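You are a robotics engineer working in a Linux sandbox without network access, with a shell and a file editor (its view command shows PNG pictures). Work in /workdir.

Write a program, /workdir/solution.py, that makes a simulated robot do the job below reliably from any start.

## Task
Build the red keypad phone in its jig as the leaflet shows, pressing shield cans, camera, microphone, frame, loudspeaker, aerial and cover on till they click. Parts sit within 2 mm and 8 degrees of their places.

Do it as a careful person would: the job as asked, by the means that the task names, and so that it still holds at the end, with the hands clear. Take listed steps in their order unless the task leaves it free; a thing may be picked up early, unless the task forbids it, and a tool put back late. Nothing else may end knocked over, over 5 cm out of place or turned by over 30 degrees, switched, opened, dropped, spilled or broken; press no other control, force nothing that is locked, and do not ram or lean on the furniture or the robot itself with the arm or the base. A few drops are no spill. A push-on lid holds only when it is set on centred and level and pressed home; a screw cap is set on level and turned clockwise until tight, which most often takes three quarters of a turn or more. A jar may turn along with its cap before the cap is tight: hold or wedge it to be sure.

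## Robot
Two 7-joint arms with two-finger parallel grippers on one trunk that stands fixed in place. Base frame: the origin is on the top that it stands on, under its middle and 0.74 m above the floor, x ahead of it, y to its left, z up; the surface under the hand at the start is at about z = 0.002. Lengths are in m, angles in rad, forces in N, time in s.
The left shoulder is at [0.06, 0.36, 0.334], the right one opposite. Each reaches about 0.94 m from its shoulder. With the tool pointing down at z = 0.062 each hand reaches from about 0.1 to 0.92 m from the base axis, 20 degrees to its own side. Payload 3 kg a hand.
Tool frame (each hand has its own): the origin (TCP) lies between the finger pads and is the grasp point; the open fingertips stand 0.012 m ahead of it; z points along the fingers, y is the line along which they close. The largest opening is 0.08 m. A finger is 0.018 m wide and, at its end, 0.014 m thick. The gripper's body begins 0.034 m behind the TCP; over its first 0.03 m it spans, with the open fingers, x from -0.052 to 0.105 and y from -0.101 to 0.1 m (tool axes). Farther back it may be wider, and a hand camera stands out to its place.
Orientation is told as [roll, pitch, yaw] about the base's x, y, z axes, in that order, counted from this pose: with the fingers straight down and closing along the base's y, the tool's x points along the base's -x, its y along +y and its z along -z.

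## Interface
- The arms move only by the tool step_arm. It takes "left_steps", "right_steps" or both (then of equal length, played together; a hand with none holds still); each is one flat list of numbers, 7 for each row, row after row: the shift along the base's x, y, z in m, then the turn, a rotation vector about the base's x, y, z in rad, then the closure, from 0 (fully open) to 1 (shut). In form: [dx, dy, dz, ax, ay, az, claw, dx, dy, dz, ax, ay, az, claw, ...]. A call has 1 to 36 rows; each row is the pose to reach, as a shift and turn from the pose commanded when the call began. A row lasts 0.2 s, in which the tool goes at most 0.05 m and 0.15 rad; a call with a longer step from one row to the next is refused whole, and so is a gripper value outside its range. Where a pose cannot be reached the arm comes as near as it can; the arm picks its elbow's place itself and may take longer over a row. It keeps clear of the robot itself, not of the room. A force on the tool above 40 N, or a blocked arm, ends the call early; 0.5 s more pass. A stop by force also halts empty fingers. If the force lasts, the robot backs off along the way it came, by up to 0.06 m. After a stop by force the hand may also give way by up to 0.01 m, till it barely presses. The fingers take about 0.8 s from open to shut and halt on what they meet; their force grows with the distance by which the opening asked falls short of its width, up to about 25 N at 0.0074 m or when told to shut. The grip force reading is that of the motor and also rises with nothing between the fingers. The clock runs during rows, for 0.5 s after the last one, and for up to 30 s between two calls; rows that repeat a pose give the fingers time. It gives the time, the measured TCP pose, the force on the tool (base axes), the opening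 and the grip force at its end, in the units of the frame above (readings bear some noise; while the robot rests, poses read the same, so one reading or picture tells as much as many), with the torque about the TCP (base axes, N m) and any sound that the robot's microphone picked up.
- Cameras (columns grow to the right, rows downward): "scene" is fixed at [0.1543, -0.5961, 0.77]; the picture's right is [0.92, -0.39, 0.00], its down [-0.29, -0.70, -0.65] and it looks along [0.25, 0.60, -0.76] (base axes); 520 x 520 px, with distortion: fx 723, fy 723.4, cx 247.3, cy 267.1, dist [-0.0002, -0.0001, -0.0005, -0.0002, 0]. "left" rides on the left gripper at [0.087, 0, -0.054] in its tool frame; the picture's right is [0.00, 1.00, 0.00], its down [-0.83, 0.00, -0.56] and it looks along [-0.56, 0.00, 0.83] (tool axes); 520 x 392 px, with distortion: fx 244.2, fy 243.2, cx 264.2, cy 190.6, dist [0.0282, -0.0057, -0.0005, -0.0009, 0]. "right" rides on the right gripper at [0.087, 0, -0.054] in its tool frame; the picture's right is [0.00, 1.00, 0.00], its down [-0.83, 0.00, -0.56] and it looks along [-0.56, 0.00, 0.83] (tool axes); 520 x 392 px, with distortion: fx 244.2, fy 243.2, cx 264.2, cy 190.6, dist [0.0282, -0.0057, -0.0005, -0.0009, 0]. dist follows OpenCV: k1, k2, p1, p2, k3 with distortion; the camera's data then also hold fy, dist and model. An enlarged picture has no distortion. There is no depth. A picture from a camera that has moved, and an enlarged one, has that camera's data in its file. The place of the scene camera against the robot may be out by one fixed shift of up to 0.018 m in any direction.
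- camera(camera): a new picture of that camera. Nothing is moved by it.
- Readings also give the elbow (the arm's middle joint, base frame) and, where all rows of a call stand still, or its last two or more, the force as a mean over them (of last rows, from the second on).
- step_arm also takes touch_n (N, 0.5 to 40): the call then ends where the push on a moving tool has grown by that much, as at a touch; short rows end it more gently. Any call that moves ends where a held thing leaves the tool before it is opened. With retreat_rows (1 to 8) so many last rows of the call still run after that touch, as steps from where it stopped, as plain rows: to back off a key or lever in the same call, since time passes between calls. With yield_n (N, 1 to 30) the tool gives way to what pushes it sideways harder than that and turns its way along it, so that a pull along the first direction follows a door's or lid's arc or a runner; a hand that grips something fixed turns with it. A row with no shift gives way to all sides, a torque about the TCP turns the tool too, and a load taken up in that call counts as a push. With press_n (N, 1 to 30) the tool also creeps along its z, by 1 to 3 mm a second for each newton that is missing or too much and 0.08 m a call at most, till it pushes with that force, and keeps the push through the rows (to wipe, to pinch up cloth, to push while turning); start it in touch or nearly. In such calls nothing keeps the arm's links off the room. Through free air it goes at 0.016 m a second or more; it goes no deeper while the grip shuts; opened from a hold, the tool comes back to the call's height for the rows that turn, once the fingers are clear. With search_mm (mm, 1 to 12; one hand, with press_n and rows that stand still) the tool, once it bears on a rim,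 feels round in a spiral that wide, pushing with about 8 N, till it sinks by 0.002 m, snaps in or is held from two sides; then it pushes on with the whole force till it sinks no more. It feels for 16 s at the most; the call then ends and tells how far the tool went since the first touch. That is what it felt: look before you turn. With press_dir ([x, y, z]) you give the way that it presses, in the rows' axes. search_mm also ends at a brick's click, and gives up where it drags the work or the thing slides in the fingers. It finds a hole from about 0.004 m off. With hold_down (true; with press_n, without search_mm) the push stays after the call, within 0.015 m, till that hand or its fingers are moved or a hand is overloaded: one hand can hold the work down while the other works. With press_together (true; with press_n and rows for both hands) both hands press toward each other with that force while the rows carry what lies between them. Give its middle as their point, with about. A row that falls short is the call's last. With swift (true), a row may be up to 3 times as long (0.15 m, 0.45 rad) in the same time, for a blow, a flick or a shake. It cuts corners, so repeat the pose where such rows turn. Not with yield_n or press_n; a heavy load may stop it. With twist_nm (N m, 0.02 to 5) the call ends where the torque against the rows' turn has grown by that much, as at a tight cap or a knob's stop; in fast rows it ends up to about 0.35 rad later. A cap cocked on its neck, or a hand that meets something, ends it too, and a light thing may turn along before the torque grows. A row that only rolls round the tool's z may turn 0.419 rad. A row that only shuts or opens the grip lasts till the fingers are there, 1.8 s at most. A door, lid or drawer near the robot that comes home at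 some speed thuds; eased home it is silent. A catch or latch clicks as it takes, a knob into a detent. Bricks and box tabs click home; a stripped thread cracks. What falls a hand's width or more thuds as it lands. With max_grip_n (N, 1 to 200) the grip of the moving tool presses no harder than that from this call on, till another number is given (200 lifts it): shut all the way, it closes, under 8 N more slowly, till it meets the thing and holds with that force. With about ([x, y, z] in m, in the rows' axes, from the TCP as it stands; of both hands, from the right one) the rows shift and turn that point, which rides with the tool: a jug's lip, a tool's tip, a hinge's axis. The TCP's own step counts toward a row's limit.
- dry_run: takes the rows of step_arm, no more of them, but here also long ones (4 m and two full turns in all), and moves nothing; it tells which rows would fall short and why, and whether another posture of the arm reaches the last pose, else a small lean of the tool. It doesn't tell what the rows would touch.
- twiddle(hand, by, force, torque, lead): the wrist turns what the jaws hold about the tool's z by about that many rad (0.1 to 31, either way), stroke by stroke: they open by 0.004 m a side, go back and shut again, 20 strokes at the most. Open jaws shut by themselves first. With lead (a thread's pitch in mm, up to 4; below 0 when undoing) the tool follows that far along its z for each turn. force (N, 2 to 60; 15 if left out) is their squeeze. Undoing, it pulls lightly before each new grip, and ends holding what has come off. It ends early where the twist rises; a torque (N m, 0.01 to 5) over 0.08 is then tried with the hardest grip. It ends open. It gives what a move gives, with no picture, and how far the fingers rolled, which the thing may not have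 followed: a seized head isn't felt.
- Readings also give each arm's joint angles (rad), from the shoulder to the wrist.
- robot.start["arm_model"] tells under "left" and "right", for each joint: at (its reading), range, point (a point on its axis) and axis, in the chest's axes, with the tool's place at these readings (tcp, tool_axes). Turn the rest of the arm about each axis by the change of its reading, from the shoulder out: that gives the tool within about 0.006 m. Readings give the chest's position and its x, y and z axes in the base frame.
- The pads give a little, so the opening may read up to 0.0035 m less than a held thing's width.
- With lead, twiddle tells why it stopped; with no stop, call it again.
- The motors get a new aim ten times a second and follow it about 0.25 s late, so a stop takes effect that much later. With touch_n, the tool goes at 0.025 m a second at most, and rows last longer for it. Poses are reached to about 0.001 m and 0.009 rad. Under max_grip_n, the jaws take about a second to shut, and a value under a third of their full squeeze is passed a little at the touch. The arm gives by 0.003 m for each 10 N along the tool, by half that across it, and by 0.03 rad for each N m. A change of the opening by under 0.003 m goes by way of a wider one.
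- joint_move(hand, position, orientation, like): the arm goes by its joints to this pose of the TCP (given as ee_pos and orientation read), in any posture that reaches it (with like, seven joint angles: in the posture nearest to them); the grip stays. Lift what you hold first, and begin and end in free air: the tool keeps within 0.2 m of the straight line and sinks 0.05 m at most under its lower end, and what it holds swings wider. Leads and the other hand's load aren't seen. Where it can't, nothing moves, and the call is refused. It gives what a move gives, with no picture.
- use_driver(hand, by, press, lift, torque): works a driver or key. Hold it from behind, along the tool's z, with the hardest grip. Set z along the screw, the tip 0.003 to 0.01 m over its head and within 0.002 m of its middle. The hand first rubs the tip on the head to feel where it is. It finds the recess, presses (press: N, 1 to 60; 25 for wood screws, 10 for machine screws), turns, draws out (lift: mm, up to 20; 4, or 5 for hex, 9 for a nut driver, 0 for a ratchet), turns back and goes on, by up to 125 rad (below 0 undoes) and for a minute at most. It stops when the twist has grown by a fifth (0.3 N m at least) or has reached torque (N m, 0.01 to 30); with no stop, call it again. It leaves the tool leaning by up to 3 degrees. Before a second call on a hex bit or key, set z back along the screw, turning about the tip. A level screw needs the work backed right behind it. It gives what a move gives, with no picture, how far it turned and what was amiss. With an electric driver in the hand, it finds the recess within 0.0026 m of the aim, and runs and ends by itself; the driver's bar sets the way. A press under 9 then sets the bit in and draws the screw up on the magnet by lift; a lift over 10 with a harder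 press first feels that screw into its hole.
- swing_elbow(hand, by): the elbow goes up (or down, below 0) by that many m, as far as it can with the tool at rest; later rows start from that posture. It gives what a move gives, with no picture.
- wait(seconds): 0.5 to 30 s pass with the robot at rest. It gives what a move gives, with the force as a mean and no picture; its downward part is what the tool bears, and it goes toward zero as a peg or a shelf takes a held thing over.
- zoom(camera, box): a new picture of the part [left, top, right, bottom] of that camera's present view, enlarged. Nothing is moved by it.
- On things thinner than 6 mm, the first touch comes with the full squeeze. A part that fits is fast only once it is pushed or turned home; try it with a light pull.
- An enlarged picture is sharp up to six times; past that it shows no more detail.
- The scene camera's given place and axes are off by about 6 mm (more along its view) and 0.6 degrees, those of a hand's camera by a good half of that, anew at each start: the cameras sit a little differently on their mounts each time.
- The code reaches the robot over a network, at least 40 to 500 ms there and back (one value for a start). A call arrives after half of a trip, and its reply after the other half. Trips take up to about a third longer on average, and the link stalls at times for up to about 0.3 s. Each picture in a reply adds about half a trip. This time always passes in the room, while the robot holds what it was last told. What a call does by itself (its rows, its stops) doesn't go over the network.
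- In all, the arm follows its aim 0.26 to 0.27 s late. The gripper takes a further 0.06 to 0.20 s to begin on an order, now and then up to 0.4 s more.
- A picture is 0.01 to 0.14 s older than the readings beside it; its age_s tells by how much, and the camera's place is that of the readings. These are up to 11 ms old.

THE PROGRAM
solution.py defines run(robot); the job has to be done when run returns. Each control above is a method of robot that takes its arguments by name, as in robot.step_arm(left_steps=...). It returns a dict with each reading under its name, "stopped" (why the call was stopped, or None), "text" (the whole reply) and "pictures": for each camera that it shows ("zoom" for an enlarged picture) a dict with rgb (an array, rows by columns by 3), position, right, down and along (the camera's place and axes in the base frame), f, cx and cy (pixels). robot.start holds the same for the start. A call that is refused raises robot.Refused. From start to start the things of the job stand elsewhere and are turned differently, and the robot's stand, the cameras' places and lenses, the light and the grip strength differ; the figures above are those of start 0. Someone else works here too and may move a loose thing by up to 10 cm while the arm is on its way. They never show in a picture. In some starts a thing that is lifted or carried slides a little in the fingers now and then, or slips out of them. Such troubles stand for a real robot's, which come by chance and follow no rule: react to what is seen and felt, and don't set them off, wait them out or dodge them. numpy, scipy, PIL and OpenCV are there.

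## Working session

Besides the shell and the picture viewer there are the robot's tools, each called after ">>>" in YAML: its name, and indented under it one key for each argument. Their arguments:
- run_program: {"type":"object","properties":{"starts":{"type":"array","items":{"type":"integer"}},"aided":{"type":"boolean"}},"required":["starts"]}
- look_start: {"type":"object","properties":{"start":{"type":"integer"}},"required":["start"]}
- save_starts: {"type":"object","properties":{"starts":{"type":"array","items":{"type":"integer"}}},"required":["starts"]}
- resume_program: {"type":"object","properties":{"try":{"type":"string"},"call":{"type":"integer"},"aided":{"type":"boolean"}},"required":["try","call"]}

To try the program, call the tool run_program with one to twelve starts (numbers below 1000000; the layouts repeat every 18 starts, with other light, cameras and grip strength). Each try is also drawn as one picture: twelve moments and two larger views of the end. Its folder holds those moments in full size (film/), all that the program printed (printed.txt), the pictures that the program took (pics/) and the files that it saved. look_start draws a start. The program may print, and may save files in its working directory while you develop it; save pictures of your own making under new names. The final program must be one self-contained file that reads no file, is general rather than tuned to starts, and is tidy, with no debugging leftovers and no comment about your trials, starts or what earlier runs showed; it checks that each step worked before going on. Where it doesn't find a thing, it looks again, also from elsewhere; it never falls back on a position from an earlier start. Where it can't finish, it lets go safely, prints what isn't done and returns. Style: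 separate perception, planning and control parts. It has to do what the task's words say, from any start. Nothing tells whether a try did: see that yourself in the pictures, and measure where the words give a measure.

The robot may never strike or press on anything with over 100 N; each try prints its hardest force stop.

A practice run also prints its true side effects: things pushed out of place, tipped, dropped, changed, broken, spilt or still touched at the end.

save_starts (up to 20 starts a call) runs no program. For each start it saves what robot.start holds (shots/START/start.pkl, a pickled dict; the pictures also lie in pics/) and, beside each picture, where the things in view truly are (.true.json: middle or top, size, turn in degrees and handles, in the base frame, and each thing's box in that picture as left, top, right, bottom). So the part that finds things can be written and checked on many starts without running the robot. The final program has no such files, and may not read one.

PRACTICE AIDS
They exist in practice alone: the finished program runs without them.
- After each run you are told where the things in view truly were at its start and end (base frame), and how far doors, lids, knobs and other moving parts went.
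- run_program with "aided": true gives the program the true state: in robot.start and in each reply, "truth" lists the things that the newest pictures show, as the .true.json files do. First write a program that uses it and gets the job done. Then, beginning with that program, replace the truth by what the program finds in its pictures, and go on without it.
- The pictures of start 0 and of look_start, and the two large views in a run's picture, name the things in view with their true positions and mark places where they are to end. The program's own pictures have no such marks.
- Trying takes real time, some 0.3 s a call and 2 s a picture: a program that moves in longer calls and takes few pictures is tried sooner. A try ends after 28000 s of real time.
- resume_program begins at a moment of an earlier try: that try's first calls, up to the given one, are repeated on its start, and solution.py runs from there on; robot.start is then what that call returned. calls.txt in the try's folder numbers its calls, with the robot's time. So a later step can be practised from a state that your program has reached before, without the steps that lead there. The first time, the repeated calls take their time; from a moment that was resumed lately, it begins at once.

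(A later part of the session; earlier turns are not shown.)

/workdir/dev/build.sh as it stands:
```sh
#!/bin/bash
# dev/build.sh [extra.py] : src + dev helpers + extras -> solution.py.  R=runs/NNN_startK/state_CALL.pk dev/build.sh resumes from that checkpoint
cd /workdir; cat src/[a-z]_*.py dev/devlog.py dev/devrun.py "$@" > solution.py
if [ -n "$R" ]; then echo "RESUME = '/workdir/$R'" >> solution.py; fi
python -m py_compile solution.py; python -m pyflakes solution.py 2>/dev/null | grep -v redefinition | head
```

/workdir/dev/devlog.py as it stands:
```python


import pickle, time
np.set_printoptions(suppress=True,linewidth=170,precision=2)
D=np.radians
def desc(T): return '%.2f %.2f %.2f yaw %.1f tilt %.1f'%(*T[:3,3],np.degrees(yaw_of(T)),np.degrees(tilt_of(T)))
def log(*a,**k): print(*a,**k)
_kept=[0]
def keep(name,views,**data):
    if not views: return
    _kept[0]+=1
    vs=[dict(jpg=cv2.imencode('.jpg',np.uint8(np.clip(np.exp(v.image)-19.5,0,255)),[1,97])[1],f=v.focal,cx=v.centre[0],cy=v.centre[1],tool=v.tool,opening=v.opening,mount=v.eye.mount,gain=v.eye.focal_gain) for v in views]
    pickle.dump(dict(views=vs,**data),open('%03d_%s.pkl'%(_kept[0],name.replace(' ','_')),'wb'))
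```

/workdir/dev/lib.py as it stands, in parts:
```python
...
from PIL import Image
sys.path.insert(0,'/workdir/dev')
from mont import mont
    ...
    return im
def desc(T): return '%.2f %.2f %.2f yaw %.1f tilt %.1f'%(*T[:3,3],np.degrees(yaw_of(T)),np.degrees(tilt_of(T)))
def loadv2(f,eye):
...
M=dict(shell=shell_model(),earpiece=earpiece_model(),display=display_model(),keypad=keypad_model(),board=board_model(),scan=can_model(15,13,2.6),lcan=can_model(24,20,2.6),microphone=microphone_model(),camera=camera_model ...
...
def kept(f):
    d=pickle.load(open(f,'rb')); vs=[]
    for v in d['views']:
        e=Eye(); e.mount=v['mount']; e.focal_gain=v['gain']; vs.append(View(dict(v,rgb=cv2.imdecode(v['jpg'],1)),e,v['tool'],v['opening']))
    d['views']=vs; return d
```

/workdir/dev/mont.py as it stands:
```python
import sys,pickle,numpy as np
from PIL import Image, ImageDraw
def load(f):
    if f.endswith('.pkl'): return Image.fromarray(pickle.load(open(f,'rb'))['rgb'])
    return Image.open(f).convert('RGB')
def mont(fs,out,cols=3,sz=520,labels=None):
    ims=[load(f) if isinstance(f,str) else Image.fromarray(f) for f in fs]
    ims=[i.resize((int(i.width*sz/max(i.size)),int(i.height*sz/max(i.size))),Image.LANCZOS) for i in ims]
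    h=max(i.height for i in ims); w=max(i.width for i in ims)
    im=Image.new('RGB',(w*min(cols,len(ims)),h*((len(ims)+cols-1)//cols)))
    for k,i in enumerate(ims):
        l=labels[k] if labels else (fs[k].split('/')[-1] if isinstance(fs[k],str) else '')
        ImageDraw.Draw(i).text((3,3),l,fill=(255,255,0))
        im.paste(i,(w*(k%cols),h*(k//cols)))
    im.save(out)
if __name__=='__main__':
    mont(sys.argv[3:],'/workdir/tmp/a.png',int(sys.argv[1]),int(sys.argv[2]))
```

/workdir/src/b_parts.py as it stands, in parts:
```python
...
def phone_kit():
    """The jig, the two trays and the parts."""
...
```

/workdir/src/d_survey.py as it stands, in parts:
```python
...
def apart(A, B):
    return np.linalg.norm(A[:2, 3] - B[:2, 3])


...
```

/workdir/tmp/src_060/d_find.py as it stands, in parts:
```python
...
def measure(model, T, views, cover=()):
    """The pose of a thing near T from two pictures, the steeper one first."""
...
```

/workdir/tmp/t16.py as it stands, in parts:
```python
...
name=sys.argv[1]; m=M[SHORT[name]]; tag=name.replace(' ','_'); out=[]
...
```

```bash
cd /workdir && dev/build.sh && cat > tmp/t26.py <<'EOF'
# marks on set pictures
import sys; sys.path.insert(0,'/workdir/dev')
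from lib import *
import collections
parts=phone_kit()[2]
P={p.name.replace(' ','_'):p for p in parts}; M={p.name:p.model for p in parts}
R=collections.defaultdict(list)
for f in sys.argv[1:]:
    d=kept(f); name=f.split('/')[-1][4:-4].split('_',1)[1]; p=P[name]; v=d['views']; n=len(v)//2
    cover=[(M[k],T) for k,T in d['cover'] if apart(T,d['place'])<M[k].radius+p.model.radius+8 and k!=p.name]
    r=measure(p.model,d['place'],[v[n],v[0]],cover)
    R[name].append((r.marks,r.score))
    if r.marks<0.3 and r.score>0.35: print(f,'%.2f %.2f'%(r.marks,r.score),flush=True)
for k,v in R.items(): print('%-18s'%k,len(v),np.round(sorted(m for m,s in v if s>0.35)[:8],2))
EOF
ls runs/059_*/*_set_* runs/060_*/*_set_* | wc -l; time python tmp/t26.py runs/059_*/*_set_* runs/060_*/*_set_*
```

```text
314
runs/060_start37/031_set_small_shield_can.pkl 0.05 0.61
runs/060_start37/032_set_small_shield_can.pkl 0.05 0.62
runs/060_start37/033_set_small_shield_can.pkl 0.04 0.59
runs/060_start37/034_set_small_shield_can.pkl 0.07 0.60
runs/060_start37/035_set_small_shield_can.pkl 0.04 0.59
runs/060_start37/036_set_small_shield_can.pkl 0.05 0.56
runs/060_start37/037_set_small_shield_can.pkl 0.07 0.61
runs/060_start37/038_set_small_shield_can.pkl 0.04 0.60
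runs/060_start37/039_set_small_shield_can.pkl 0.03 0.59
runs/060_start37/044_set_small_shield_can.pkl 0.05 0.59
runs/060_start37/045_set_small_shield_can.pkl 0.05 0.60
runs/060_start37/046_set_small_shield_can.pkl 0.05 0.56
runs/060_start37/047_set_small_shield_can.pkl 0.07 0.62
runs/060_start37/048_set_small_shield_can.pkl 0.03 0.58
front_shell        12 [0.81 0.85 0.86 0.86 0.87 0.88 0.89 0.91]
earpiece           13 [0.8  0.82 0.83 0.88 0.89 0.91 0.92 0.92]
display            12 [0.82 0.84 0.84 0.86 0.86 0.86 0.86 0.86]
keypad             12 [0.92 0.93 0.95 0.96 0.96 0.96 0.96 0.97]
circuit_board      12 [0.81 0.83 0.84 0.85 0.85 0.86 0.86 0.87]
small_shield_can   37 [0.03 0.03 0.04 0.04 0.04 0.05 0.05 0.05]
large_shield_can   22 [0.59 0.79 0.83 0.88 0.91 0.91 0.92 0.92]
microphone         23 [0.59 0.59 0.6  0.61 0.61 0.61 0.63 0.63]
camera             22 [0.55 0.57 0.57 0.57 0.59 0.6  0.6  0.61]
inner_frame        22 [0.61 0.82 0.9  0.91 0.91 0.92 0.92 0.92]
aerial             21 [0.73 0.82 0.83 0.83 0.84 0.84 0.84 0.85]
vibration_motor    12 [0.73 0.83 0.85 0.86 0.87 0.88 0.88 0.91]
loudspeaker        22 [0.83 0.84 0.88 0.89 0.9  0.91 0.91 0.91]
SIM_card           13 [0.35 0.35 0.35 0.35 0.35 0.35 0.35 0.35]
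torch              11 [0.33 0.49 0.56 0.57 0.61 0.62 0.65 0.66]
earphone_jack      12 [0.56 0.65 0.66 0.72 0.75 0.79 0.81 0.83]
battery            13 [0.8  0.81 0.86 0.86 0.86 0.86 0.88 0.88]
back_cover         23 [0.58 0.77 0.78 0.78 0.78 0.79 0.79 0.8 ]
real	1m14.764s
user	2m13.781s
sys	0m0.667s
```

```bash
cd /workdir && cat src/c_see.py
```

```text
# ======================================================================================
# Perception: hand cameras
# ======================================================================================

PICTURE = np.array([520, 392])
NOMINAL_FOCAL = 244.0
NOMINAL_MOUNT = np.array([[0, -0.8271, -0.5621, 86.5], [1, 0, 0, 0], [0, -0.5621, 0.8271, -53.7], [0, 0, 0, 1]])
MAT_BLUE = np.array([46, 107, 130])


def is_blue(rgb):
    red, green, blue = np.moveaxis(np.asarray(rgb, np.float32), -1, 0)
    return (blue > 1.8 * red) & (green > 1.7 * red) & (blue > green) & (blue > 30)


def is_green(rgb):
    red, green, blue = np.moveaxis(np.asarray(rgb, np.float32), -1, 0)
    return (green > 1.35 * red) & (green > 1.08 * blue) & (green > 30)


class Eye:
    """A hand camera: how it sits on its tool, and how its reported place differs from the tool's readings."""

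    def __init__(self):
        self.mount = NOMINAL_MOUNT.copy()
        self.focal_gain = 1.0
        self.colour_gain = np.ones(3)
        self.differences, self.blues = [], np.zeros((0, 3))

    def balance(self, rgb):
        """Sets the colour gains by the blue mat, where the picture shows some of it."""
        pixels = rgb[::6, ::6]
        self.blues = np.vstack([self.blues, pixels[is_blue(pixels)]])
        if len(self.blues) > 200:
            self.colour_gain = MAT_BLUE / np.median(self.blues, axis=0)

    def tool_pose(self, picture, reading):
        """The tool's pose from the camera's reported place, which is steadier than the reading."""
        camera = np.eye(4)
        axes = np.array([picture["right"], picture["down"], picture["along"]]).T
        camera[:3, :3], camera[:3, 3] = Rotation.from_matrix(axes).as_matrix(), 1000 * np.array(picture["position"])
        expected = reading @ NOMINAL_MOUNT
        self.differences.append(np.r_[camera[:3, 3] - expected[:3, 3], rotvec(camera @ inverse(expected))])
        bias = np.mean(self.differences, axis=0)
        camera[:3, :3] = pose(turn=-bias[3:])[:3, :3] @ camera[:3, :3]
        return shifted(camera, -bias[:3]) @ inverse(NOMINAL_MOUNT)


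class View:
    """One enlarged picture, with the pose of the tool and the opening of the fingers at the time."""

    def __init__(self, picture, eye, tool, opening):
        self.image = log_colour(picture["rgb"] * eye.colour_gain)
        self.focal, self.centre = picture["f"], np.array([picture["cx"], picture["cy"]])
        self.eye, self.tool, self.opening = eye, tool, opening

    @property
    def camera(self):
        return self.tool @ self.eye.mount

    def project(self, points):
        local = apply(inverse(self.camera), points)
        return local[..., :2] / np.maximum(local[..., 2:], 1.0) * self.focal * self.eye.focal_gain + self.centre

    def pixel_size(self, point):
        return np.linalg.norm(point - self.camera[:3, 3]) / self.focal

    def sees(self, points, margin=3):
        """Whether the points lie in the picture, and not behind a finger."""
        pixels = self.project(points)
        inside = np.all((pixels > margin) & (pixels < PICTURE - 1 - margin), axis=-1)
        start = self.eye.mount[:3, 3]
        rays = apply(inverse(self.tool), points) - start
        half = self.opening / 2
        for side, (width, thickness, z0, z1) in itertools.product((-1, 1), [(9.5, 15, -12, 12.3), (14, 32, -45, -8)]):
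            corners = np.array([[-width, side * (half + 0.6), z0], [width, side * (half + thickness), z1]])
            crossings = (corners.reshape(2, *[1] * (rays.ndim - 1), 3) - start) / (rays + 1e-9)
            enter, leave = crossings.min(0).max(-1), crossings.max(0).min(-1)
            inside &= (enter > leave) | (enter > 0.995)
        return inside

    def sample(self, pixels, blur=0.0):
        image = cv2.GaussianBlur(self.image, (0, 0), blur) if blur > 0.6 else self.image
        return cv2.remap(image, pixels.astype(np.float32), None, cv2.INTER_LINEAR, borderMode=cv2.BORDER_REPLICATE)

    def shows(self, test, points):
        """Whether the points, in rows and columns, are in view and their colour passes the test."""
        return self.sees(points) & test(np.exp(self.sample(self.project(points), 0.8)) - 20)


# ======================================================================================
# Perception: fitting a model's edges to pictures
# ======================================================================================

LEVEL = np.array([50, 50, 1e-3, 1e-5, 1e-5, 1.0])  # how far a fit may go: shift along and turn about x, y, z
UPRIGHT = np.array([50, 50, 50, 1e-5, 1e-5, 1.0])
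FREE = np.array([50, 50, 50, 1.0, 1.0, 1.0])
KNOWN = np.array([1.5, 1.5, 0.25, 1e-5, 1e-5, 1.0])


class Trace:
    """The strength of the picture's edges along short lines across a model's visible edges."""

    HALF = 14
    FAINT = 0.025

    def __init__(self, model, T, view, reach, cover=()):
        eye = view.camera[:3, 3]
        points = apply(T, model.points)
        seen = view.sees(points) & ~model.hides(model.points, apply(inverse(T), eye))
        for other, place in cover:
            seen &= ~other.hides(apply(inverse(place), points), apply(inverse(place), eye))
        self.view, self.index, points = view, np.flatnonzero(seen), points[seen]
        self.pixels = view.project(points)
        outward = model.normals[seen] @ T[:3, :3].T
        along = unit(view.project(points + 0.1 * np.cross(T[:3, 2], outward)) - self.pixels)
        self.across = along[:, ::-1] * [1, -1]
        self.across *= np.sign(np.sum(self.across * (view.project(points + 0.1 * outward) - self.pixels), 1))[:, None]
        self.pixel_size = view.pixel_size(T[:3, 3])
        self.step = max(0.7, reach / self.pixel_size / (self.HALF - 3))
        self.offsets = np.arange(-self.HALF, self.HALF + 1) * self.step
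        local = apply(inverse(view.camera), points)
        slope = np.c_[self.across * view.focal, -np.sum(self.across * (self.pixels - view.centre), 1)] / local[:, 2:]
        slope = slope @ view.camera[:3, :3].T
        self.jacobian = np.c_[slope, np.cross(points - T[:3, 3], slope)]
        self.strength = np.zeros((len(points), len(self.offsets)))
        if len(points):
            lines = self.pixels[:, None] + self.across[:, None] * self.offsets[:, None]
            sideways = np.array([-1.5, 0, 1.5])[:, None, None, None] * self.step * along[:, None]
            taps = view.sample((lines + sideways).reshape(-1, len(self.offsets), 2), 0.5 * self.step)
            gradient = gaussian_filter1d(taps.reshape(3, *lines.shape[:2], 3).mean(0), 1.0, axis=1, order=1)
            contrast = model.contrasts[seen][:, None]
            signed = np.maximum(-np.sum(gradient * contrast, -1), 0)
            self.strength = np.where(contrast.any(-1), signed, np.linalg.norm(gradient, axis=-1))

    def peaks(self):
        """Per line, 0 to 1 at each local peak of the edge strength, and 0 elsewhere."""
        s = self.strength
        peak = (s >= np.roll(s, 1, 1)) & (s > np.roll(s, -1, 1))
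        peak[:, [0, -1]] = False
        return peak * s**2 / (s**2 + self.FAINT**2) * np.sqrt(s / (s.max(1, keepdims=True, initial=0) + 1e-9))

    def nearest(self, window):
        """Per line, the offset in pixels and the weight of the best edge within about the window."""
        spread = max(window / self.pixel_size, 1.5)
        merit = self.peaks() * np.exp(-0.5 * (self.offsets / spread) ** 2)
        rows, best = np.arange(len(merit)), np.clip(merit.argmax(1), 1, 2 * self.HALF - 1)
        before, here, after = (self.strength[rows, best + k] for k in (-1, 0, 1))
        between_steps = np.clip((before - after) / (2 * (before - 2 * here + after) - 1e-9), -0.5, 0.5)
        return self.offsets[best] + between_steps * self.step, merit[rows, best]


def moved(T, change):
    """T shifted and turned about its own origin, in base axes."""
    out = pose(turn=change[3:]) @ T
    out[:3, 3] = T[:3, 3] + change[:3]
    return out


def sweep(model, T, views, reach, cover=()):
    """The best pose on a grid of shifts and turns within the thing's own plane."""
    steps = np.linspace(-reach, reach, 11)
    turns = steps * min(1 / model.radius, 0.2 / reach) if model.symmetry else [0.0]
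    grid = np.array(list(itertools.product(steps, steps, turns)))
    changes = np.c_[grid[:, :2] @ T[:3, :2].T, grid[:, 2:] * T[:3, 2]]
    score = -1e-3 * np.linalg.norm(grid, axis=1)
    for view in views:
        trace = Trace(model, T, view, 1.3 * reach, cover)
        merit = gaussian_filter1d(trace.peaks(), 1.2, axis=1, mode="constant")
        cells = np.round(changes @ trace.jacobian.T / trace.step).astype(int) + trace.HALF
        score += merit[np.arange(len(merit)), np.clip(cells, 0, 2 * trace.HALF)].sum(1)
    return moved(T, changes[score.argmax()])


@dataclass
class Fit:
    pose: np.ndarray
    support: float  # share of the visible edges that the pictures show
    likeness: float  # share of the visible faces that have their colour
    visible: float  # share of the edges in view
    marks: float  # share of the visible edges between colours that the pictures show

    @property
    def score(self):
        return self.support * self.likeness

    @property
    def evidence(self):
        """For telling a part's sides apart: a plain side fits any outline, so it is the marks that decide."""
        return self.score * (0.5 + self.marks)


def fit(model, T, views, reach=3.0, freedom=LEVEL, cover=(), axes=np.eye(4)):
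    """Refines a pose that is out by up to about reach. The freedom is given along the axes."""
    start, spin = T, np.kron(np.eye(2), axes[:3, :3])
    stiffness = spin @ np.diag((freedom * [1, 1, 1, 1, 1, 1 if model.symmetry else 1e-3]) ** -2) @ spin.T
    while reach > 0.7:
        T = sweep(model, T, views, reach, cover)
        reach /= 3
    for window in (0.7, 0.5, 0.35, 0.25):
        rows, targets, weights, marks = [], [], [], []
        for view in views:
            trace = Trace(model, T, view, 2.5 * window, cover)
            offsets, merit = trace.nearest(window)
            noise = max(0.25, 0.8 * trace.pixel_size) / trace.pixel_size
            rows.append(trace.jacobian / noise), targets.append(offsets / noise), weights.append(merit)
            marks += list(merit[model.contrasts[trace.index].any(1)])
        rows, targets, weights = np.vstack(rows), np.concatenate(targets), np.concatenate(weights)
        gone = np.r_[T[:3, 3] - start[:3, 3], rotvec(T @ inverse(start))]
        change = np.zeros(6)
        for _ in range(4):
            w = weights / (1 + (targets - rows @ change) ** 2) / 4
            change = np.linalg.solve(rows.T * w @ rows + stiffness, rows.T * w @ targets - stiffness @ gone)
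        T = moved(T, change)
    visible = len(weights) / len(model.points) / len(views)
    support = float(weights.mean()) if len(weights) else 0.0
    return Fit(T, support, likeness(model, T, views, cover), visible, float(np.mean(marks)) if marks else 0.35)


def colour_match(seen, expected):
    """0 to 1: how alike two log colours are. Brightness counts for little."""
    difference = seen - expected
    brightness = difference.mean(-1)
    tint = difference - brightness[..., None]
    return 1 / (1 + (np.sum(tint**2, -1) / 0.25**2 + brightness**2 / 0.6**2) ** 2 / 4)


def likeness(model, T, views, cover=()):
    matches = []
    points = apply(T, model.face_points)
    for view in views:
        eye = view.camera[:3, 3]
        seen = view.sees(points) & ~model.hides(model.face_points, apply(inverse(T), eye))
        for other, place in cover:
            seen &= ~other.hides(apply(inverse(place), points), apply(inverse(place), eye))
        if seen.any():
            colours = view.sample(view.project(points[seen])[None], 1.0)[0]
            matches.append(colour_match(colours, model.colours[model.face_owners[seen]]))
    return float(np.concatenate(matches).mean()) if matches else 0.0


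def along_sight(T, view, rise):
    """T moved along the line of sight until it is higher by the rise."""
    ray = T[:3, 3] - view.camera[:3, 3]
    return shifted(T, ray * rise / ray[2])


def resolve(model, T, views, cover=(), heights=(0, -4, 4, -8, 8, -12, 12)):
    """The pose from several pictures, given one that suits the first but may be at a wrong height or slope."""
    starts = [along_sight(T, views[0], h) for h in heights if -3 < T[2, 3] + h < 32]
    fits = []
    for start in starts or [T]:
        fits.append(fit(model, fit(model, start, views, 2.0, UPRIGHT, cover).pose, views, 0.7, FREE, cover))
        if fits[-1].support > 0.75:
            break
    return max(fits, key=lambda f: f.score)


def calibrate(model, T, views):
    """Sets the mount and the focal length of the camera by pictures of a thing whose height is known."""
    eye, height = views[0].eye, T[2, 3]

    def place(unknowns):
        eye.mount, eye.focal_gain = NOMINAL_MOUNT @ pose(unknowns[:3], unknowns[3:6]), 1 + unknowns[6]
        return flat(*unknowns[7:9], height, unknowns[9])

    def misses(unknowns):
        there = place(unknowns)
        out = [w * np.sum(across * (view.project(apply(there, points)) - pixels), 1)
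               for view, points, pixels, across, w in edges]
        return np.concatenate([*out, unknowns[:7] / [8, 8, 8, 0.02, 0.02, 0.02, 0.004]])

    unknowns = np.r_[np.zeros(7), T[:2, 3], yaw_of(T)]
    for reach, rises in ((8.0, (0, -2.5, 2.5, -5, 5, -7.5, 7.5)), (2.0, (0, -1.5, 1.5)), (0.7, (0,))):
        edges, T = [], place(unknowns)
        for view in views:
            alone = max((fit(model, along_sight(T, view, rise), [view], reach, UPRIGHT) for rise in rises),
                        key=lambda f: f.support)
            trace = Trace(model, alone.pose, view, 0.7)
            offsets, merit = trace.nearest(0.3)
            pixels = trace.pixels + trace.across * offsets[:, None]
            weight = merit * trace.pixel_size / 0.25 * (alone.support > 0.55)
            edges.append((view, model.points[trace.index], pixels, trace.across, weight))
        unknowns = least_squares(misses, unknowns, loss="soft_l1", x_scale="jac").x
    return fit(model, place(unknowns), views, 0.7)
```

```bash
cd /workdir && cat src/f_task.py
```

```text
# ======================================================================================
# Planning: grasps
# ======================================================================================

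FULL_OPENING, HALF_FINGER = 80.2, 8.9
SPARE = 5.0  # by which the open fingers are wider than the part
NEAR_BASE = 162.0  # nearer than this to an arm's base, a part is hard to grip
RAKE_RUN_UP = 22.0  # the hand comes in low from this far out, as an arm's base widens higher up
HAUL = 32.0  # how far a tray may be drawn out


def finger_points(narrow, wide):
    """The undersides of both fingertips, over a range of openings, in the tool's frame."""
    x = np.linspace(-HALF_FINGER, HALF_FINGER, 19)
    y = np.arange(narrow / 2, wide / 2 + 14.2, 0.7)
    x, y = (grid.ravel() for grid in np.meshgrid(x, np.r_[-y, y]))
    return np.c_[x, y, np.full(len(x), TIP)]


def depths_in(things, ground, points):
    """How deep the points lie under the top of the things or the ground; negative where they are clear."""
    depths = ground.height_at(points) - points[:, 2]
    for model, T in things:
        if np.linalg.norm(T[:2, 3] - points[0, :2]) < model.radius + 130:
            local = apply(inverse(T), points)
            depths = np.maximum(depths, model.height_at(local) - local[:, 2])
    return depths


def depth_in(things, ground, points):
    return depths_in(things, ground, points).max()


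def backed(T, distance):
    return shifted(T, -distance * T[:3, 2])


def hover(T, height=TRAVEL_HEIGHT):
    return at_height(backed(T, 10), max(height, T[2, 3] + 8))


def carrying_height(things, points, tools):
    """The height of the TCP at which the points, in the frame of each of the tool poses, pass over all things."""
    top = max(top_of(model, T) for model, T in things)
    return max(top, 18) + 5 - min((points @ T[2, :3]).min() for T in tools)


def turned_about(point, turn):
    return pose(point) @ pose(turn=turn) @ pose(-np.array(point))


def leaned(T, lean, inset=2.0):
    """The tool's pose T, leaned so that a point near the fingertips' lower corner takes the place of their middle.

    A positive lean lifts the camera; a negative one draws the back of the hand away.
    """
    return T @ pose((0, 0, TIP), (0, lean, 0)) @ pose((np.clip(lean / 0.3, -1, 1) * (HALF_FINGER - inset), 0, -TIP))


@dataclass
class Grasp:
    grip: Grip
    width: float
    opening: float
    turn: float  # by which a symmetric part is taken round
    hold: np.ndarray  # the tool's pose on the turned part, once that is in the fingers
    skew: np.ndarray  # from there to the tool's pose while the fingers close
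    cost: float
    hand: object = None
    onward: tuple = ()  # the tool poses over and at the goal
    grounded: bool = False  # the part is so thin that the fingertips must touch what it lies on
    roll_over: float = 0.0  # by which the part is tipped before it is let go

    @property
    def squeeze(self):
        """By how much the opening asked for falls short of the width; the fingers are never told to shut."""
        return min(self.grip.squeeze, self.width - 4.3)

    def tool_at(self, T):
        return T @ flat(0, 0, 0, self.turn) @ self.hold @ self.skew


def tool_on(grip, shift, tip, flip):
    """The tool's pose square on a part, with the fingertips at the height tip."""
    if grip.axis == ACROSS:
        return tool_down(0, shift, tip + TIP, flip + np.pi / 2)
    return tool_down(shift, 0, tip + TIP, flip)


def fitting_grasps(part, _):
    """The ways to hold a part for fitting it. Skewed ones keep the hand's body off a thing beside the part."""
    symmetry = part.model.symmetry or 8
    for (rank, grip), step, flip in itertools.product(enumerate(part.grips), range(symmetry), (0, np.pi)):
        width, turn = part.model.size[grip.axis], 2 * np.pi * step / symmetry
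        for shift in grip.shifts:
            hold = tool_on(grip, shift, grip.tip, flip)
            dislike = (abs(shift) - abs(grip.shifts[0])) / 10 + 3 * rank + 5 * bool(step and part.tray)
            yield Grasp(grip, width, width + SPARE, turn, hold, np.eye(4), dislike)
            yield Grasp(grip, width, width + SPARE / 2, turn, hold, np.eye(4), dislike + 3)
            for side, roll in itertools.product((-1, 1), (0, 0.05, 0.1)) if part.model.radius > 60 else ():
                skew = turned_about((0, 0, TIP), (side * roll, 0, 0)) @ pose((0, side * (37.5 - width / 2), 0))
                yield Grasp(grip, width, FULL_OPENING, turn, hold, skew, dislike + 2 + 20 * roll)
        hold = leaned(tool_on(grip, 0, grip.tip, flip), -0.3)
        yield Grasp(grip, width, width + SPARE, turn, hold, np.eye(4), 3 * rank + 5 * bool(step and part.tray) + 4)


def leaning_grasps(part, T):
    """The ways for a part that lies aslant or out of easy reach. They only serve to lay it on the mat."""
    for grip, flip in itertools.product(part.grips, (0, np.pi)):
        width, length = part.model.size[[grip.axis, 1 - grip.axis]]
        x, y, z = -(T @ tool_on(grip, 0, 0, flip))[2, :3]
        roll, pitch = -np.arcsin(y), np.arctan2(x, z)  # these would set the tool upright
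        leans = np.r_[np.radians([0, -15, 15, -26, 30, -34, 44, 48, 52]), [pitch, pitch / 2] if abs(pitch) > 0.04 else []]
        shifts = (0, -length / 3, length / 3) if length > 15 or tilt_of(T) > 0.04 else (0,)
        for shift, lean, share in itertools.product(shifts, leans, (0, 0.5, 1) if abs(roll) > 0.04 else (0,)):
            askew = share * roll
            hold = leaned(tool_on(grip, shift, min(part.model.size[2] - 4.5, 1), flip), lean)
            skew = turned_about((0, 0, TIP), (askew, 0, 0)) @ pose((0, 0, abs(askew) * width / 2))
            dislike = 1 + 4 * abs(lean - pitch) + 12 * abs(askew) + abs(shift) / 5
            yield Grasp(grip, width * np.cos(askew), width + SPARE + 1, 0.0, hold, skew, dislike)


def any_grasps(part, T):
    return [*fitting_grasps(part, T), *leaning_grasps(part, T)]


def tipping_grasps(part, _):
    """The ways to tip a part over: the hand leans one way to grip it, and the other way to let it go."""
    for grip, flip, lean in itertools.product(part.grips, (0, np.pi), np.radians([-29, -22, -8])):
        width, length, height = part.model.size[[grip.axis, 1 - grip.axis, 2]]
        angle = np.radians(80) if height > length else min(np.radians(100) + np.arctan(height / length), np.radians(90) - lean)
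        hold = leaned(tool_on(grip, 0, grip.tip, flip), lean)
        yield Grasp(grip, width, width + SPARE, 0.0, hold, np.eye(4), 10 * (1 + 2 * lean + height / length) + 1, roll_over=angle)


def pad_contact(model, axis, tool):
    """The area of the pad that meets less of the part; the tool's pose is in the part's frame."""
    length, height = model.size[1 - axis], model.patches[0].z
    sides = np.mgrid[-1:1:2j, -length / 2 + 0.25:length / 2:0.5, 0.1:height:0.2].reshape(3, 2, -1).T
    sides[..., 0] *= model.size[axis] / 2
    x, _, z = apply(inverse(tool), sides[..., [axis, 1 - axis, 2]]).T
    return 0.1 * np.sum((np.abs(x) < HALF_FINGER) & (z < TIP) & (z > -5.3), axis=1).min()


def make_room(part, grasp, T, things, ground):
    """Raises the grasp until the fingers clear all round the part at T. Tells how much of a full hold is left."""
    tool = grasp.tool_at(T)
    depth = depth_in(things, ground, apply(tool, finger_points(grasp.width, grasp.opening + 1)))
    grasp.grounded = part.model.patches[0].z < 2 and depth > -0.3
    lift = depth - 0.1 if grasp.grounded else max(0, depth + 0.3)
    ample = min(part.model.size[1 - grasp.grip.axis], 14) * min(part.model.patches[0].z, 2.2)
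    full = np.clip(pad_contact(part.model, grasp.grip.axis, grasp.hold @ grasp.skew), 0.7 * ample, ample)
    grasp.hold = raised(grasp.hold, lift / T[2, 2])
    share = min(1, pad_contact(part.model, grasp.grip.axis, grasp.hold @ grasp.skew) / full)
    grasp.cost += 0.3 * lift + 10 * (1 - share)
    grasp.cost += sum(4 for failed in part.failed_grasps if np.abs(failed - tool)[:3, :3].max() < 0.2)
    return share


def tipped_pose(part, grasp, held, T):
    """Where the tool lets go of a part that is to fall over on to T. It stands on its far edge, if the hand gets that low."""
    tool = T @ grasp.hold @ pose(turn=(0, grasp.roll_over, 0))
    ahead, rim = np.cross(UP, tool[:3, 1]), part.model.rim(tool @ held) - T[:3, 3]
    edge = rim[rim[:, 2].argmin()]
    hand = (apply(tool, HAND_BALLS[:, :3])[:, 2] - HAND_BALLS[:, 3]).min() - T[2, 3] - ROOM_MARGIN - 1
    fingers = apply(tool, FINGER_CORNERS)[:, 2].min() - T[2, 3]
    length = part.model.size[1 - grasp.grip.axis]
    return shifted(tool, (length / 2 - edge @ ahead) * ahead + (1 - min(edge[2], hand, fingers)) * UP)


def retreat(part, grasp, release):
    """Where the open hand goes from the part. One that is tipped falls its way, so it draws back."""
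    return backed(release, 5 + 0.8 * part.model.size[1 - grasp.grip.axis]) if grasp.roll_over else raised(release, 12)


def release_pose(part, grasp, held, T, things, ground):
    """Where the tool lets go of a part that is to lie at T; held is the part's pose in the tool's frame."""
    if grasp.roll_over:
        return tipped_pose(part, grasp, held, T)
    exact = T @ inverse(held)
    turn = rotvec(exact @ inverse(levelled_tool(exact)))
    lean = tilt_of(grasp.hold @ FINGERS_DOWN)
    limit = max(0.35, lean - 0.3) if part.model.radius > 20 or lean > 0.1 else 0.0
    tool = pose(turn=turn * min(1, limit / (np.linalg.norm(turn) + 1e-9))) @ levelled_tool(exact)
    tool = shifted(tool, T[:3, 3] - (tool @ held)[:3, 3])
    outline = part.model.patches[0].outline
    sag = T[2, 3] - apply(tool @ held, np.c_[outline, 0 * outline[:, 0]])[:, 2].min()
    depth = depth_in(things, ground, apply(tool, finger_points(grasp.width, grasp.width + SPARE)))
    return raised(tool, max(depth, sag - 0.5) + 0.5)


def best_grasp(part, ways, start, goal, hands, things, ground):
    """The cheapest of the ways to take the part from start to goal; None if there is none. The goal may be None."""
    best, bound, least = None, 30.0, 0.65 if ways is fitting_grasps else 0.2
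    grasps = [grasp for grasp in ways(part, start) if make_room(part, grasp, start, things, ground) > least]
    for grasp in sorted(grasps, key=lambda grasp: grasp.cost):
        if grasp.cost >= bound:
            break
        tool = grasp.tool_at(start)
        if goal is not None:
            release = release_pose(part, grasp, inverse(grasp.hold), goal, things, ground)
            grasp.onward = hover(release), release
            if grasp.roll_over:
                grasp.onward += (retreat(part, grasp, release),)
            else:
                grasp.cost += 0.6 * ((release @ inverse(grasp.hold))[2, 3] - goal[2, 3])
        for hand in hands:
            cost = grasp.cost + hand.reluctance
            cost += hand.planner.effort([hover(tool), tool], grasp.onward) if cost < bound else 0
            if cost < bound:
                best, bound = replace(grasp, hand=hand, cost=cost), cost
    return best


def roomier_place(part, things, ground):
    """The nearest pose to which a hemmed-in part can be slid so that the fingers get round it; None if there is none."""
    things = [(model, T) for model, T in things if apart(T, part.pose) < model.radius + part.model.radius + 50]
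    foot = part.model.rim(flat(0, 0, 0.8))
    steps = np.mgrid[-24:25:1.5, -24:25:1.5, -1.6:1.61:0.1].reshape(3, -1).T
    steps = steps[np.argsort(np.linalg.norm(steps * [1, 1, 10], axis=1))]
    for spare in (SPARE + 6, SPARE + 1.5):
        fingers = [apply(tool_on(grip, 0, max(grip.tip, 0.8), 0), finger_points(width, width + spare)[::2])
                   for grip in part.grips for width in [part.model.size[grip.axis]]]
        for x, y, turn in steps:
            T = levelled(part.pose) @ flat(x, y, 0, turn)
            if (all(depth_in(things, ground, apply(between(levelled(part.pose), T, share), foot)) < 0 for share in (1, 0.5))
                    and any(depth_in(things, ground, apply(T, points)) < 0 for points in fingers)):
                return T if np.any([x, y, round(turn, 3)]) else None
    return None


def is_grippable(part, T, hands, things, ground):
    """Whether an upright hand gets round the part at T."""
    for grasp in leaning_grasps(part, T):
        if tilt_of(grasp.tool_at(T) @ FINGERS_DOWN) < 0.05 and make_room(part, grasp, T, things, ground) > 0.5:
            if any(hand.planner.effort([grasp.tool_at(T)]) < 15 for hand in hands):
                return True
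    return False


def way_out(part, along, hands, things, ground):
    """How far a part has to be pushed along the line for a hand to get round it; None if something is in the way."""
    foot = part.model.rim(raised(part.pose, 1.0))
    bedded = max(depth_in(things, ground, foot) + 0.5, 0)
    for distance in np.arange(6, 190, 6):
        there = foot + distance * along
        if depth_in(things, ground, there) > bedded or not hands[0].planner.is_open(there):
            return None
        T = shifted(part.pose, (distance - 6) * along)
        floor = depths_in(things, ground, part.model.rim(T) * [1, 1, 0])
        T = T if np.ptp(floor) > 0.5 else at_height(levelled(T), floor.max())
        if distance % 12 == 0 and is_grippable(part, T, hands, things, ground):
            return distance
    return None


def pushes(part, hands, things, ground):
    """The ways to push a part to where it can be gripped, as (cost, pose of the shut fingers beside it, shift)."""
    sole = finger_points(0, 1.5)[::2] * [1.1, 1, 1]
    for eighth in range(8):
        line = flat(*part.pose[:2, 3], 0, yaw_of(part.pose) + eighth * np.pi / 4)
        distance, rim = way_out(part, line[:3, 0], hands, things, ground), part.model.rim(inverse(line) @ part.pose)
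        width = np.ptp(rim[:, 1])
        for quarter, aside in itertools.product((0, 1), width * np.array([0, -0.12, 0.12, -0.25, 0.25])) if distance else ():
            ahead, across = np.roll(sole[:, :2].max(0), quarter)
            met = rim[np.abs(rim[:, 1] - aside) < across - 1]
            T = line @ tool_down(met[:, 0].min() - ahead - 1.5, aside, TIP, quarter * np.pi / 2)
            floors = [depth_in(things, ground, apply(shifted(T, gone * line[:3, 0]), sole)) for gone in range(0, distance + 12, 9)]
            met = met[(met[:, 0] < met[:, 0].min() + 3) & (met[:, 2] > floors[0] + 0.6)]
            if len(met) and max(floors) < floors[0] + 0.3:
                cost = distance / 20 + 4 * (eighth % 2) + 20 * abs(met[:, 1].mean()) / width + 8 / across
                yield cost, raised(T, floors[0] + 1.2), (distance + 2) * line[:3, 0]


def pushing(part, hands, things, ground):
    """For a part that cannot be gripped where it lies: a hand with its way to beside the part, and the shift."""
    for _, beside, shift in sorted(pushes(part, hands, things, ground), key=lambda push: push[0]):
        poses = [beside @ flat(0, 0, 0, flip) for flip in (0, np.pi)]
        choice = cheapest([(hand.reluctance, hand, hover(T), T) for T in poses for hand in hands
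                           if hand.planner.effort([T]) + hand.planner.effort([shifted(T, shift)]) < 22])
        if choice:
            return choice, shift
    return None, None


def fingertip_on(hands, spot, axis, things, ground):
    """A hand and its way to just over a spot, for setting the shut fingers on it.

    They stand side by side along the axis, or at need in another way that keeps them clear of the things.
    """
    options = []
    for hand, eighth, lean in itertools.product(hands, range(8), (0, -0.3)):
        yaw = eighth * np.pi / 4 + (np.pi / 2 if axis == ACROSS else 0)
        cost = hand.reluctance + abs(wrap(yaw_of(spot) + yaw - hand.yaw)) / 3 - 12 * lean + 8 * bool(eighth % 4)
        T = leaned(spot @ tool_down(0, 0, TIP + 1.2, yaw), lean, inset=0)
        if eighth % 4 == 0 or depth_in(things, ground, apply(T, finger_points(0, 0))) < -0.7:
            options.append((cost, hand, hover(T), T))
    return cheapest(options)


def from_base(hands, T):
    """The level way to T from the nearest arm's base."""
    return min(((T[:3, 3] - hand.planner.kinematics.shoulder) * [1, 1, 0] for hand in hands), key=np.linalg.norm)


def drift(part, aim, along):
    """The way that a part goes when a finger pushes it along a line through the aim: square to the side that is met."""
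    model = part.model
    met = np.argmin(unit((model.rim(part.pose) - aim) * [1, 1, 0]) @ along)
    return -part.pose[:3, :3] @ model.normals[model.owners == 0][met]


def raking(part, hands, things, ground):
    """For a part that lies too near an arm's base: a hand, and its way to set one of the open fingers beside the part.

    Closing the fingers then pushes the part away from the base.
    """
    middle, foot = part.pose[:3, 3], part.model.rim(raised(part.pose, 0.8))
    sweep, options = finger_points(part.model.size[:2].max(), FULL_OPENING)[::3], []
    away = unit(from_base(hands, part.pose))
    for turn, outward in itertools.product(np.radians(range(-72, 73, 12)), (0, 2, 4)):
        aim, along = middle + outward * away, apply(flat(0, 0, 0, turn), away)
        way, spot = drift(part, aim, along), aim + along * (((foot - aim) @ along).min() - 2)
        if way @ away > 0 and all(depth_in(things, ground, foot + gone * unit(way + along)) < 0 for gone in (10, 20, 32)):
            for side, lean in itertools.product((-1, 1), (0, -0.3, 0.6, 0.8, 0.86)):
                T = tool_down(*spot + (TIP + 1.5) * UP, np.arctan2(along[1], along[0]) - side * np.pi / 2)
                T = leaned(T, lean, inset=0) @ pose((0, side * FULL_OPENING / 2, 0))
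                outside = shifted(T, RAKE_RUN_UP * away + 3 * UP)
                if all(depth_in(things, ground, apply(there, sweep)) < -1 for there in (T, outside)):
                    cost = abs(lean) + 3 * abs(turn) - 3 * way @ along + outward
                    options += [(cost + hand.reluctance, hand, hover(outside), outside, T) for hand in hands]
    return cheapest(options)


def hauling(tray, stands, away, hands, things, ground):
    """For drawing a tray away from an arm's base by one of its empty pedestals: a hand with its way there, and the shift."""
    rim = tray.model.rim(raised(tray.pose, -3))
    others = [(model, T) for model, T in things if not covers(tray.model, tray.pose, T[:3, 3], -10)]
    for turn in (0, 0.4, -0.4, 0.8, -0.8):
        shift = HAUL * apply(flat(0, 0, 0, turn), away)
        if all(depth_in(others, ground, rim + share * shift) < 0 and hands[0].planner.is_open(rim + share * shift)
               for share in (0.6, 1.2)):
            grips = [at_height(T @ tool_down(0, 0, 0, yaw), TRAY_TOP + 2 + TIP) for _, T in stands for yaw in np.arange(4) * np.pi / 2]
            return cheapest([(hand.reluctance + apart(T, tray.pose) / 20, hand, hover(T), T) for T in grips for hand in hands
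                             if hand.planner.effort([shifted(T, shift)]) < 15]), shift
    return None, None


def free_places(part, near, margin, things, ground, room):
    """Some poses on the bare blue mat with a margin round the part, well apart and the nearest first."""
    bare = ground.blue_mat & (room.distance(ground.points) > 15)
    for model, T in things:
        bare &= ~covers(model, T, ground.points, 3)
    half = part.model.size[:2] / 2 + np.where(part.model.size[:2] < 80, margin, margin - 18)
    patch = np.mgrid[-1:1:13j, -1:1:13j, 0:1].reshape(3, -1).T * [*half, 0]
    spots, given = ground.points[::6, ::6][bare[::6, ::6]], []
    for spot, quarter in itertools.product(spots[np.argsort(np.linalg.norm(spots - near[:3, 3], axis=1))], (0, 1, -1, 2)):
        T = flat(*spot, yaw_of(near) + quarter * np.pi / 2)
        if len(given) < 32 and all(apart(T, before) > 50 for turn, before in given if turn == quarter):
            if bare[ground.cell_of(apply(T, patch))].all():
                given.append((quarter, T))
                yield T


# ======================================================================================
# Planning: where to look from, and where to wait
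# ======================================================================================

STATION_HEIGHT = 340.0
STATIONS = [(130, -30), (130, 250), (-70, 250), (-70, -310), (130, -310), (-70, -30)]  # from the jig's middle


def camera_at(position, yaw, pitch=0.0):
    T = flat(0, 0, 0, yaw) @ pose(turn=(0, pitch, 0)) @ FINGERS_DOWN
    return shifted(T, position - apply(T, NOMINAL_MOUNT[:3, 3]))


def cheapest(options):
    """Of (cost, hand, tool poses...) options, the hand and poses that are best once the arm's effort is added."""
    best, bound = None, np.inf
    for cost, hand, *poses in sorted(options, key=lambda option: option[0]):
        if cost < bound:
            cost += hand.planner.effort(poses)
            if cost < bound:
                best, bound = (hand, *poses), cost
    return best


def station(hands, x, y, height):
    """A hand and its pose for a wide look down on the spot."""
    options = []
    for hand, dx, yaw in itertools.product(hands, (0, 30, -40), (0, -0.45, 0.45)):
        T = camera_at(np.array([x + dx, y, height]), yaw, 0.42)
        far = np.linalg.norm(T[:2, 3] - hand.planner.kinematics.shoulder[:2])
        options.append((abs(dx) / 30 + 2 * abs(yaw) + min(hand.reluctance, 1) + far / 300, hand, T))
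    return cheapest(options)


def vantage(hand, point, yaw, height, slant, unlike=None):
    """A pose from which the camera sees the point from about this height and angle to the vertical.

    The line of sight differs from that of the view named unlike.
    """
    options = []
    for turn, lower, tip, pitch, aside in itertools.product(
            (0, -0.5, 0.5, -1, 1, -1.6, 1.6, -2.3, 2.3, np.pi), (0, 0.2, -0.3), (0, -0.2, 0.25), (0, 0.3, 0.55, -0.2),
            (0, -0.55, 0.55) if slant < 0.4 else (0,)):
        sight = apply(flat(0, 0, 0, yaw + turn), (-np.tan(slant + tip), aside, 1))
        T = camera_at(point + height * (1 - lower) * sight, yaw + turn, pitch)
        if (T[2, 3] > TRAVEL_HEIGHT - 1 and 0.1 < slant + tip + pitch < 1.05
                and (unlike is None or unit(sight) @ unit(unlike.camera[:3, 3] - point) < 0.93)):
            options.append((2 * abs(turn) + 8 * (abs(lower) + abs(tip) + abs(pitch) + abs(aside)), hand, T))
    best = cheapest(options)


def calibration_poses(hand, jig):
    """Near and far looks at the jig from many sides."""
    towards = jig.pose[:3, 3] - hand.planner.kinematics.shoulder
    poses = []
    for i, turn in enumerate(np.linspace(-2.5, 2.5, 11)):
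        yaw = np.arctan2(towards[1], towards[0]) + turn
        for height, slant in [(205, 0.17), (115, 0.65)][::1 if i % 2 else -1] + [(150, 0.85)]:
            back = np.array([np.cos(yaw), np.sin(yaw), 0]) * np.tan(slant)
            T = camera_at(jig.pose[:3, 3] + height * (UP - back), yaw)
            if hand.planner.effort([T]) < 7.5:
                poses.append(T)
                break
    return poses


def parking(hand, work):
    """A pose and a posture to wait in, which leave the other arm room over the place of work."""
    planner, options = hand.planner, []
    x, y, _ = planner.kinematics.shoulder
    column = np.array([[(*work, z, 60) for z in (100, 200, 300)]])
    for angle, height in itertools.product(np.radians([60, 45, 30, 15, 0, -15]), (430, 600)):
        T = tool_down(x + 320 * np.cos(angle), y + np.sign(y) * 320 * np.sin(angle), height, np.sign(y) * angle)
        q, cost = planner.postures(T)
        if len(q):
            crowding = np.maximum(120 - gaps(planner.body(q[cost.argmin()])[0][:, None], column), 0).sum()
            options.append((cost.min() - 2 * angle + height / 500 + crowding / 30, T, q[cost.argmin()]))
    return min(options, key=lambda option: option[0])[1:]
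```

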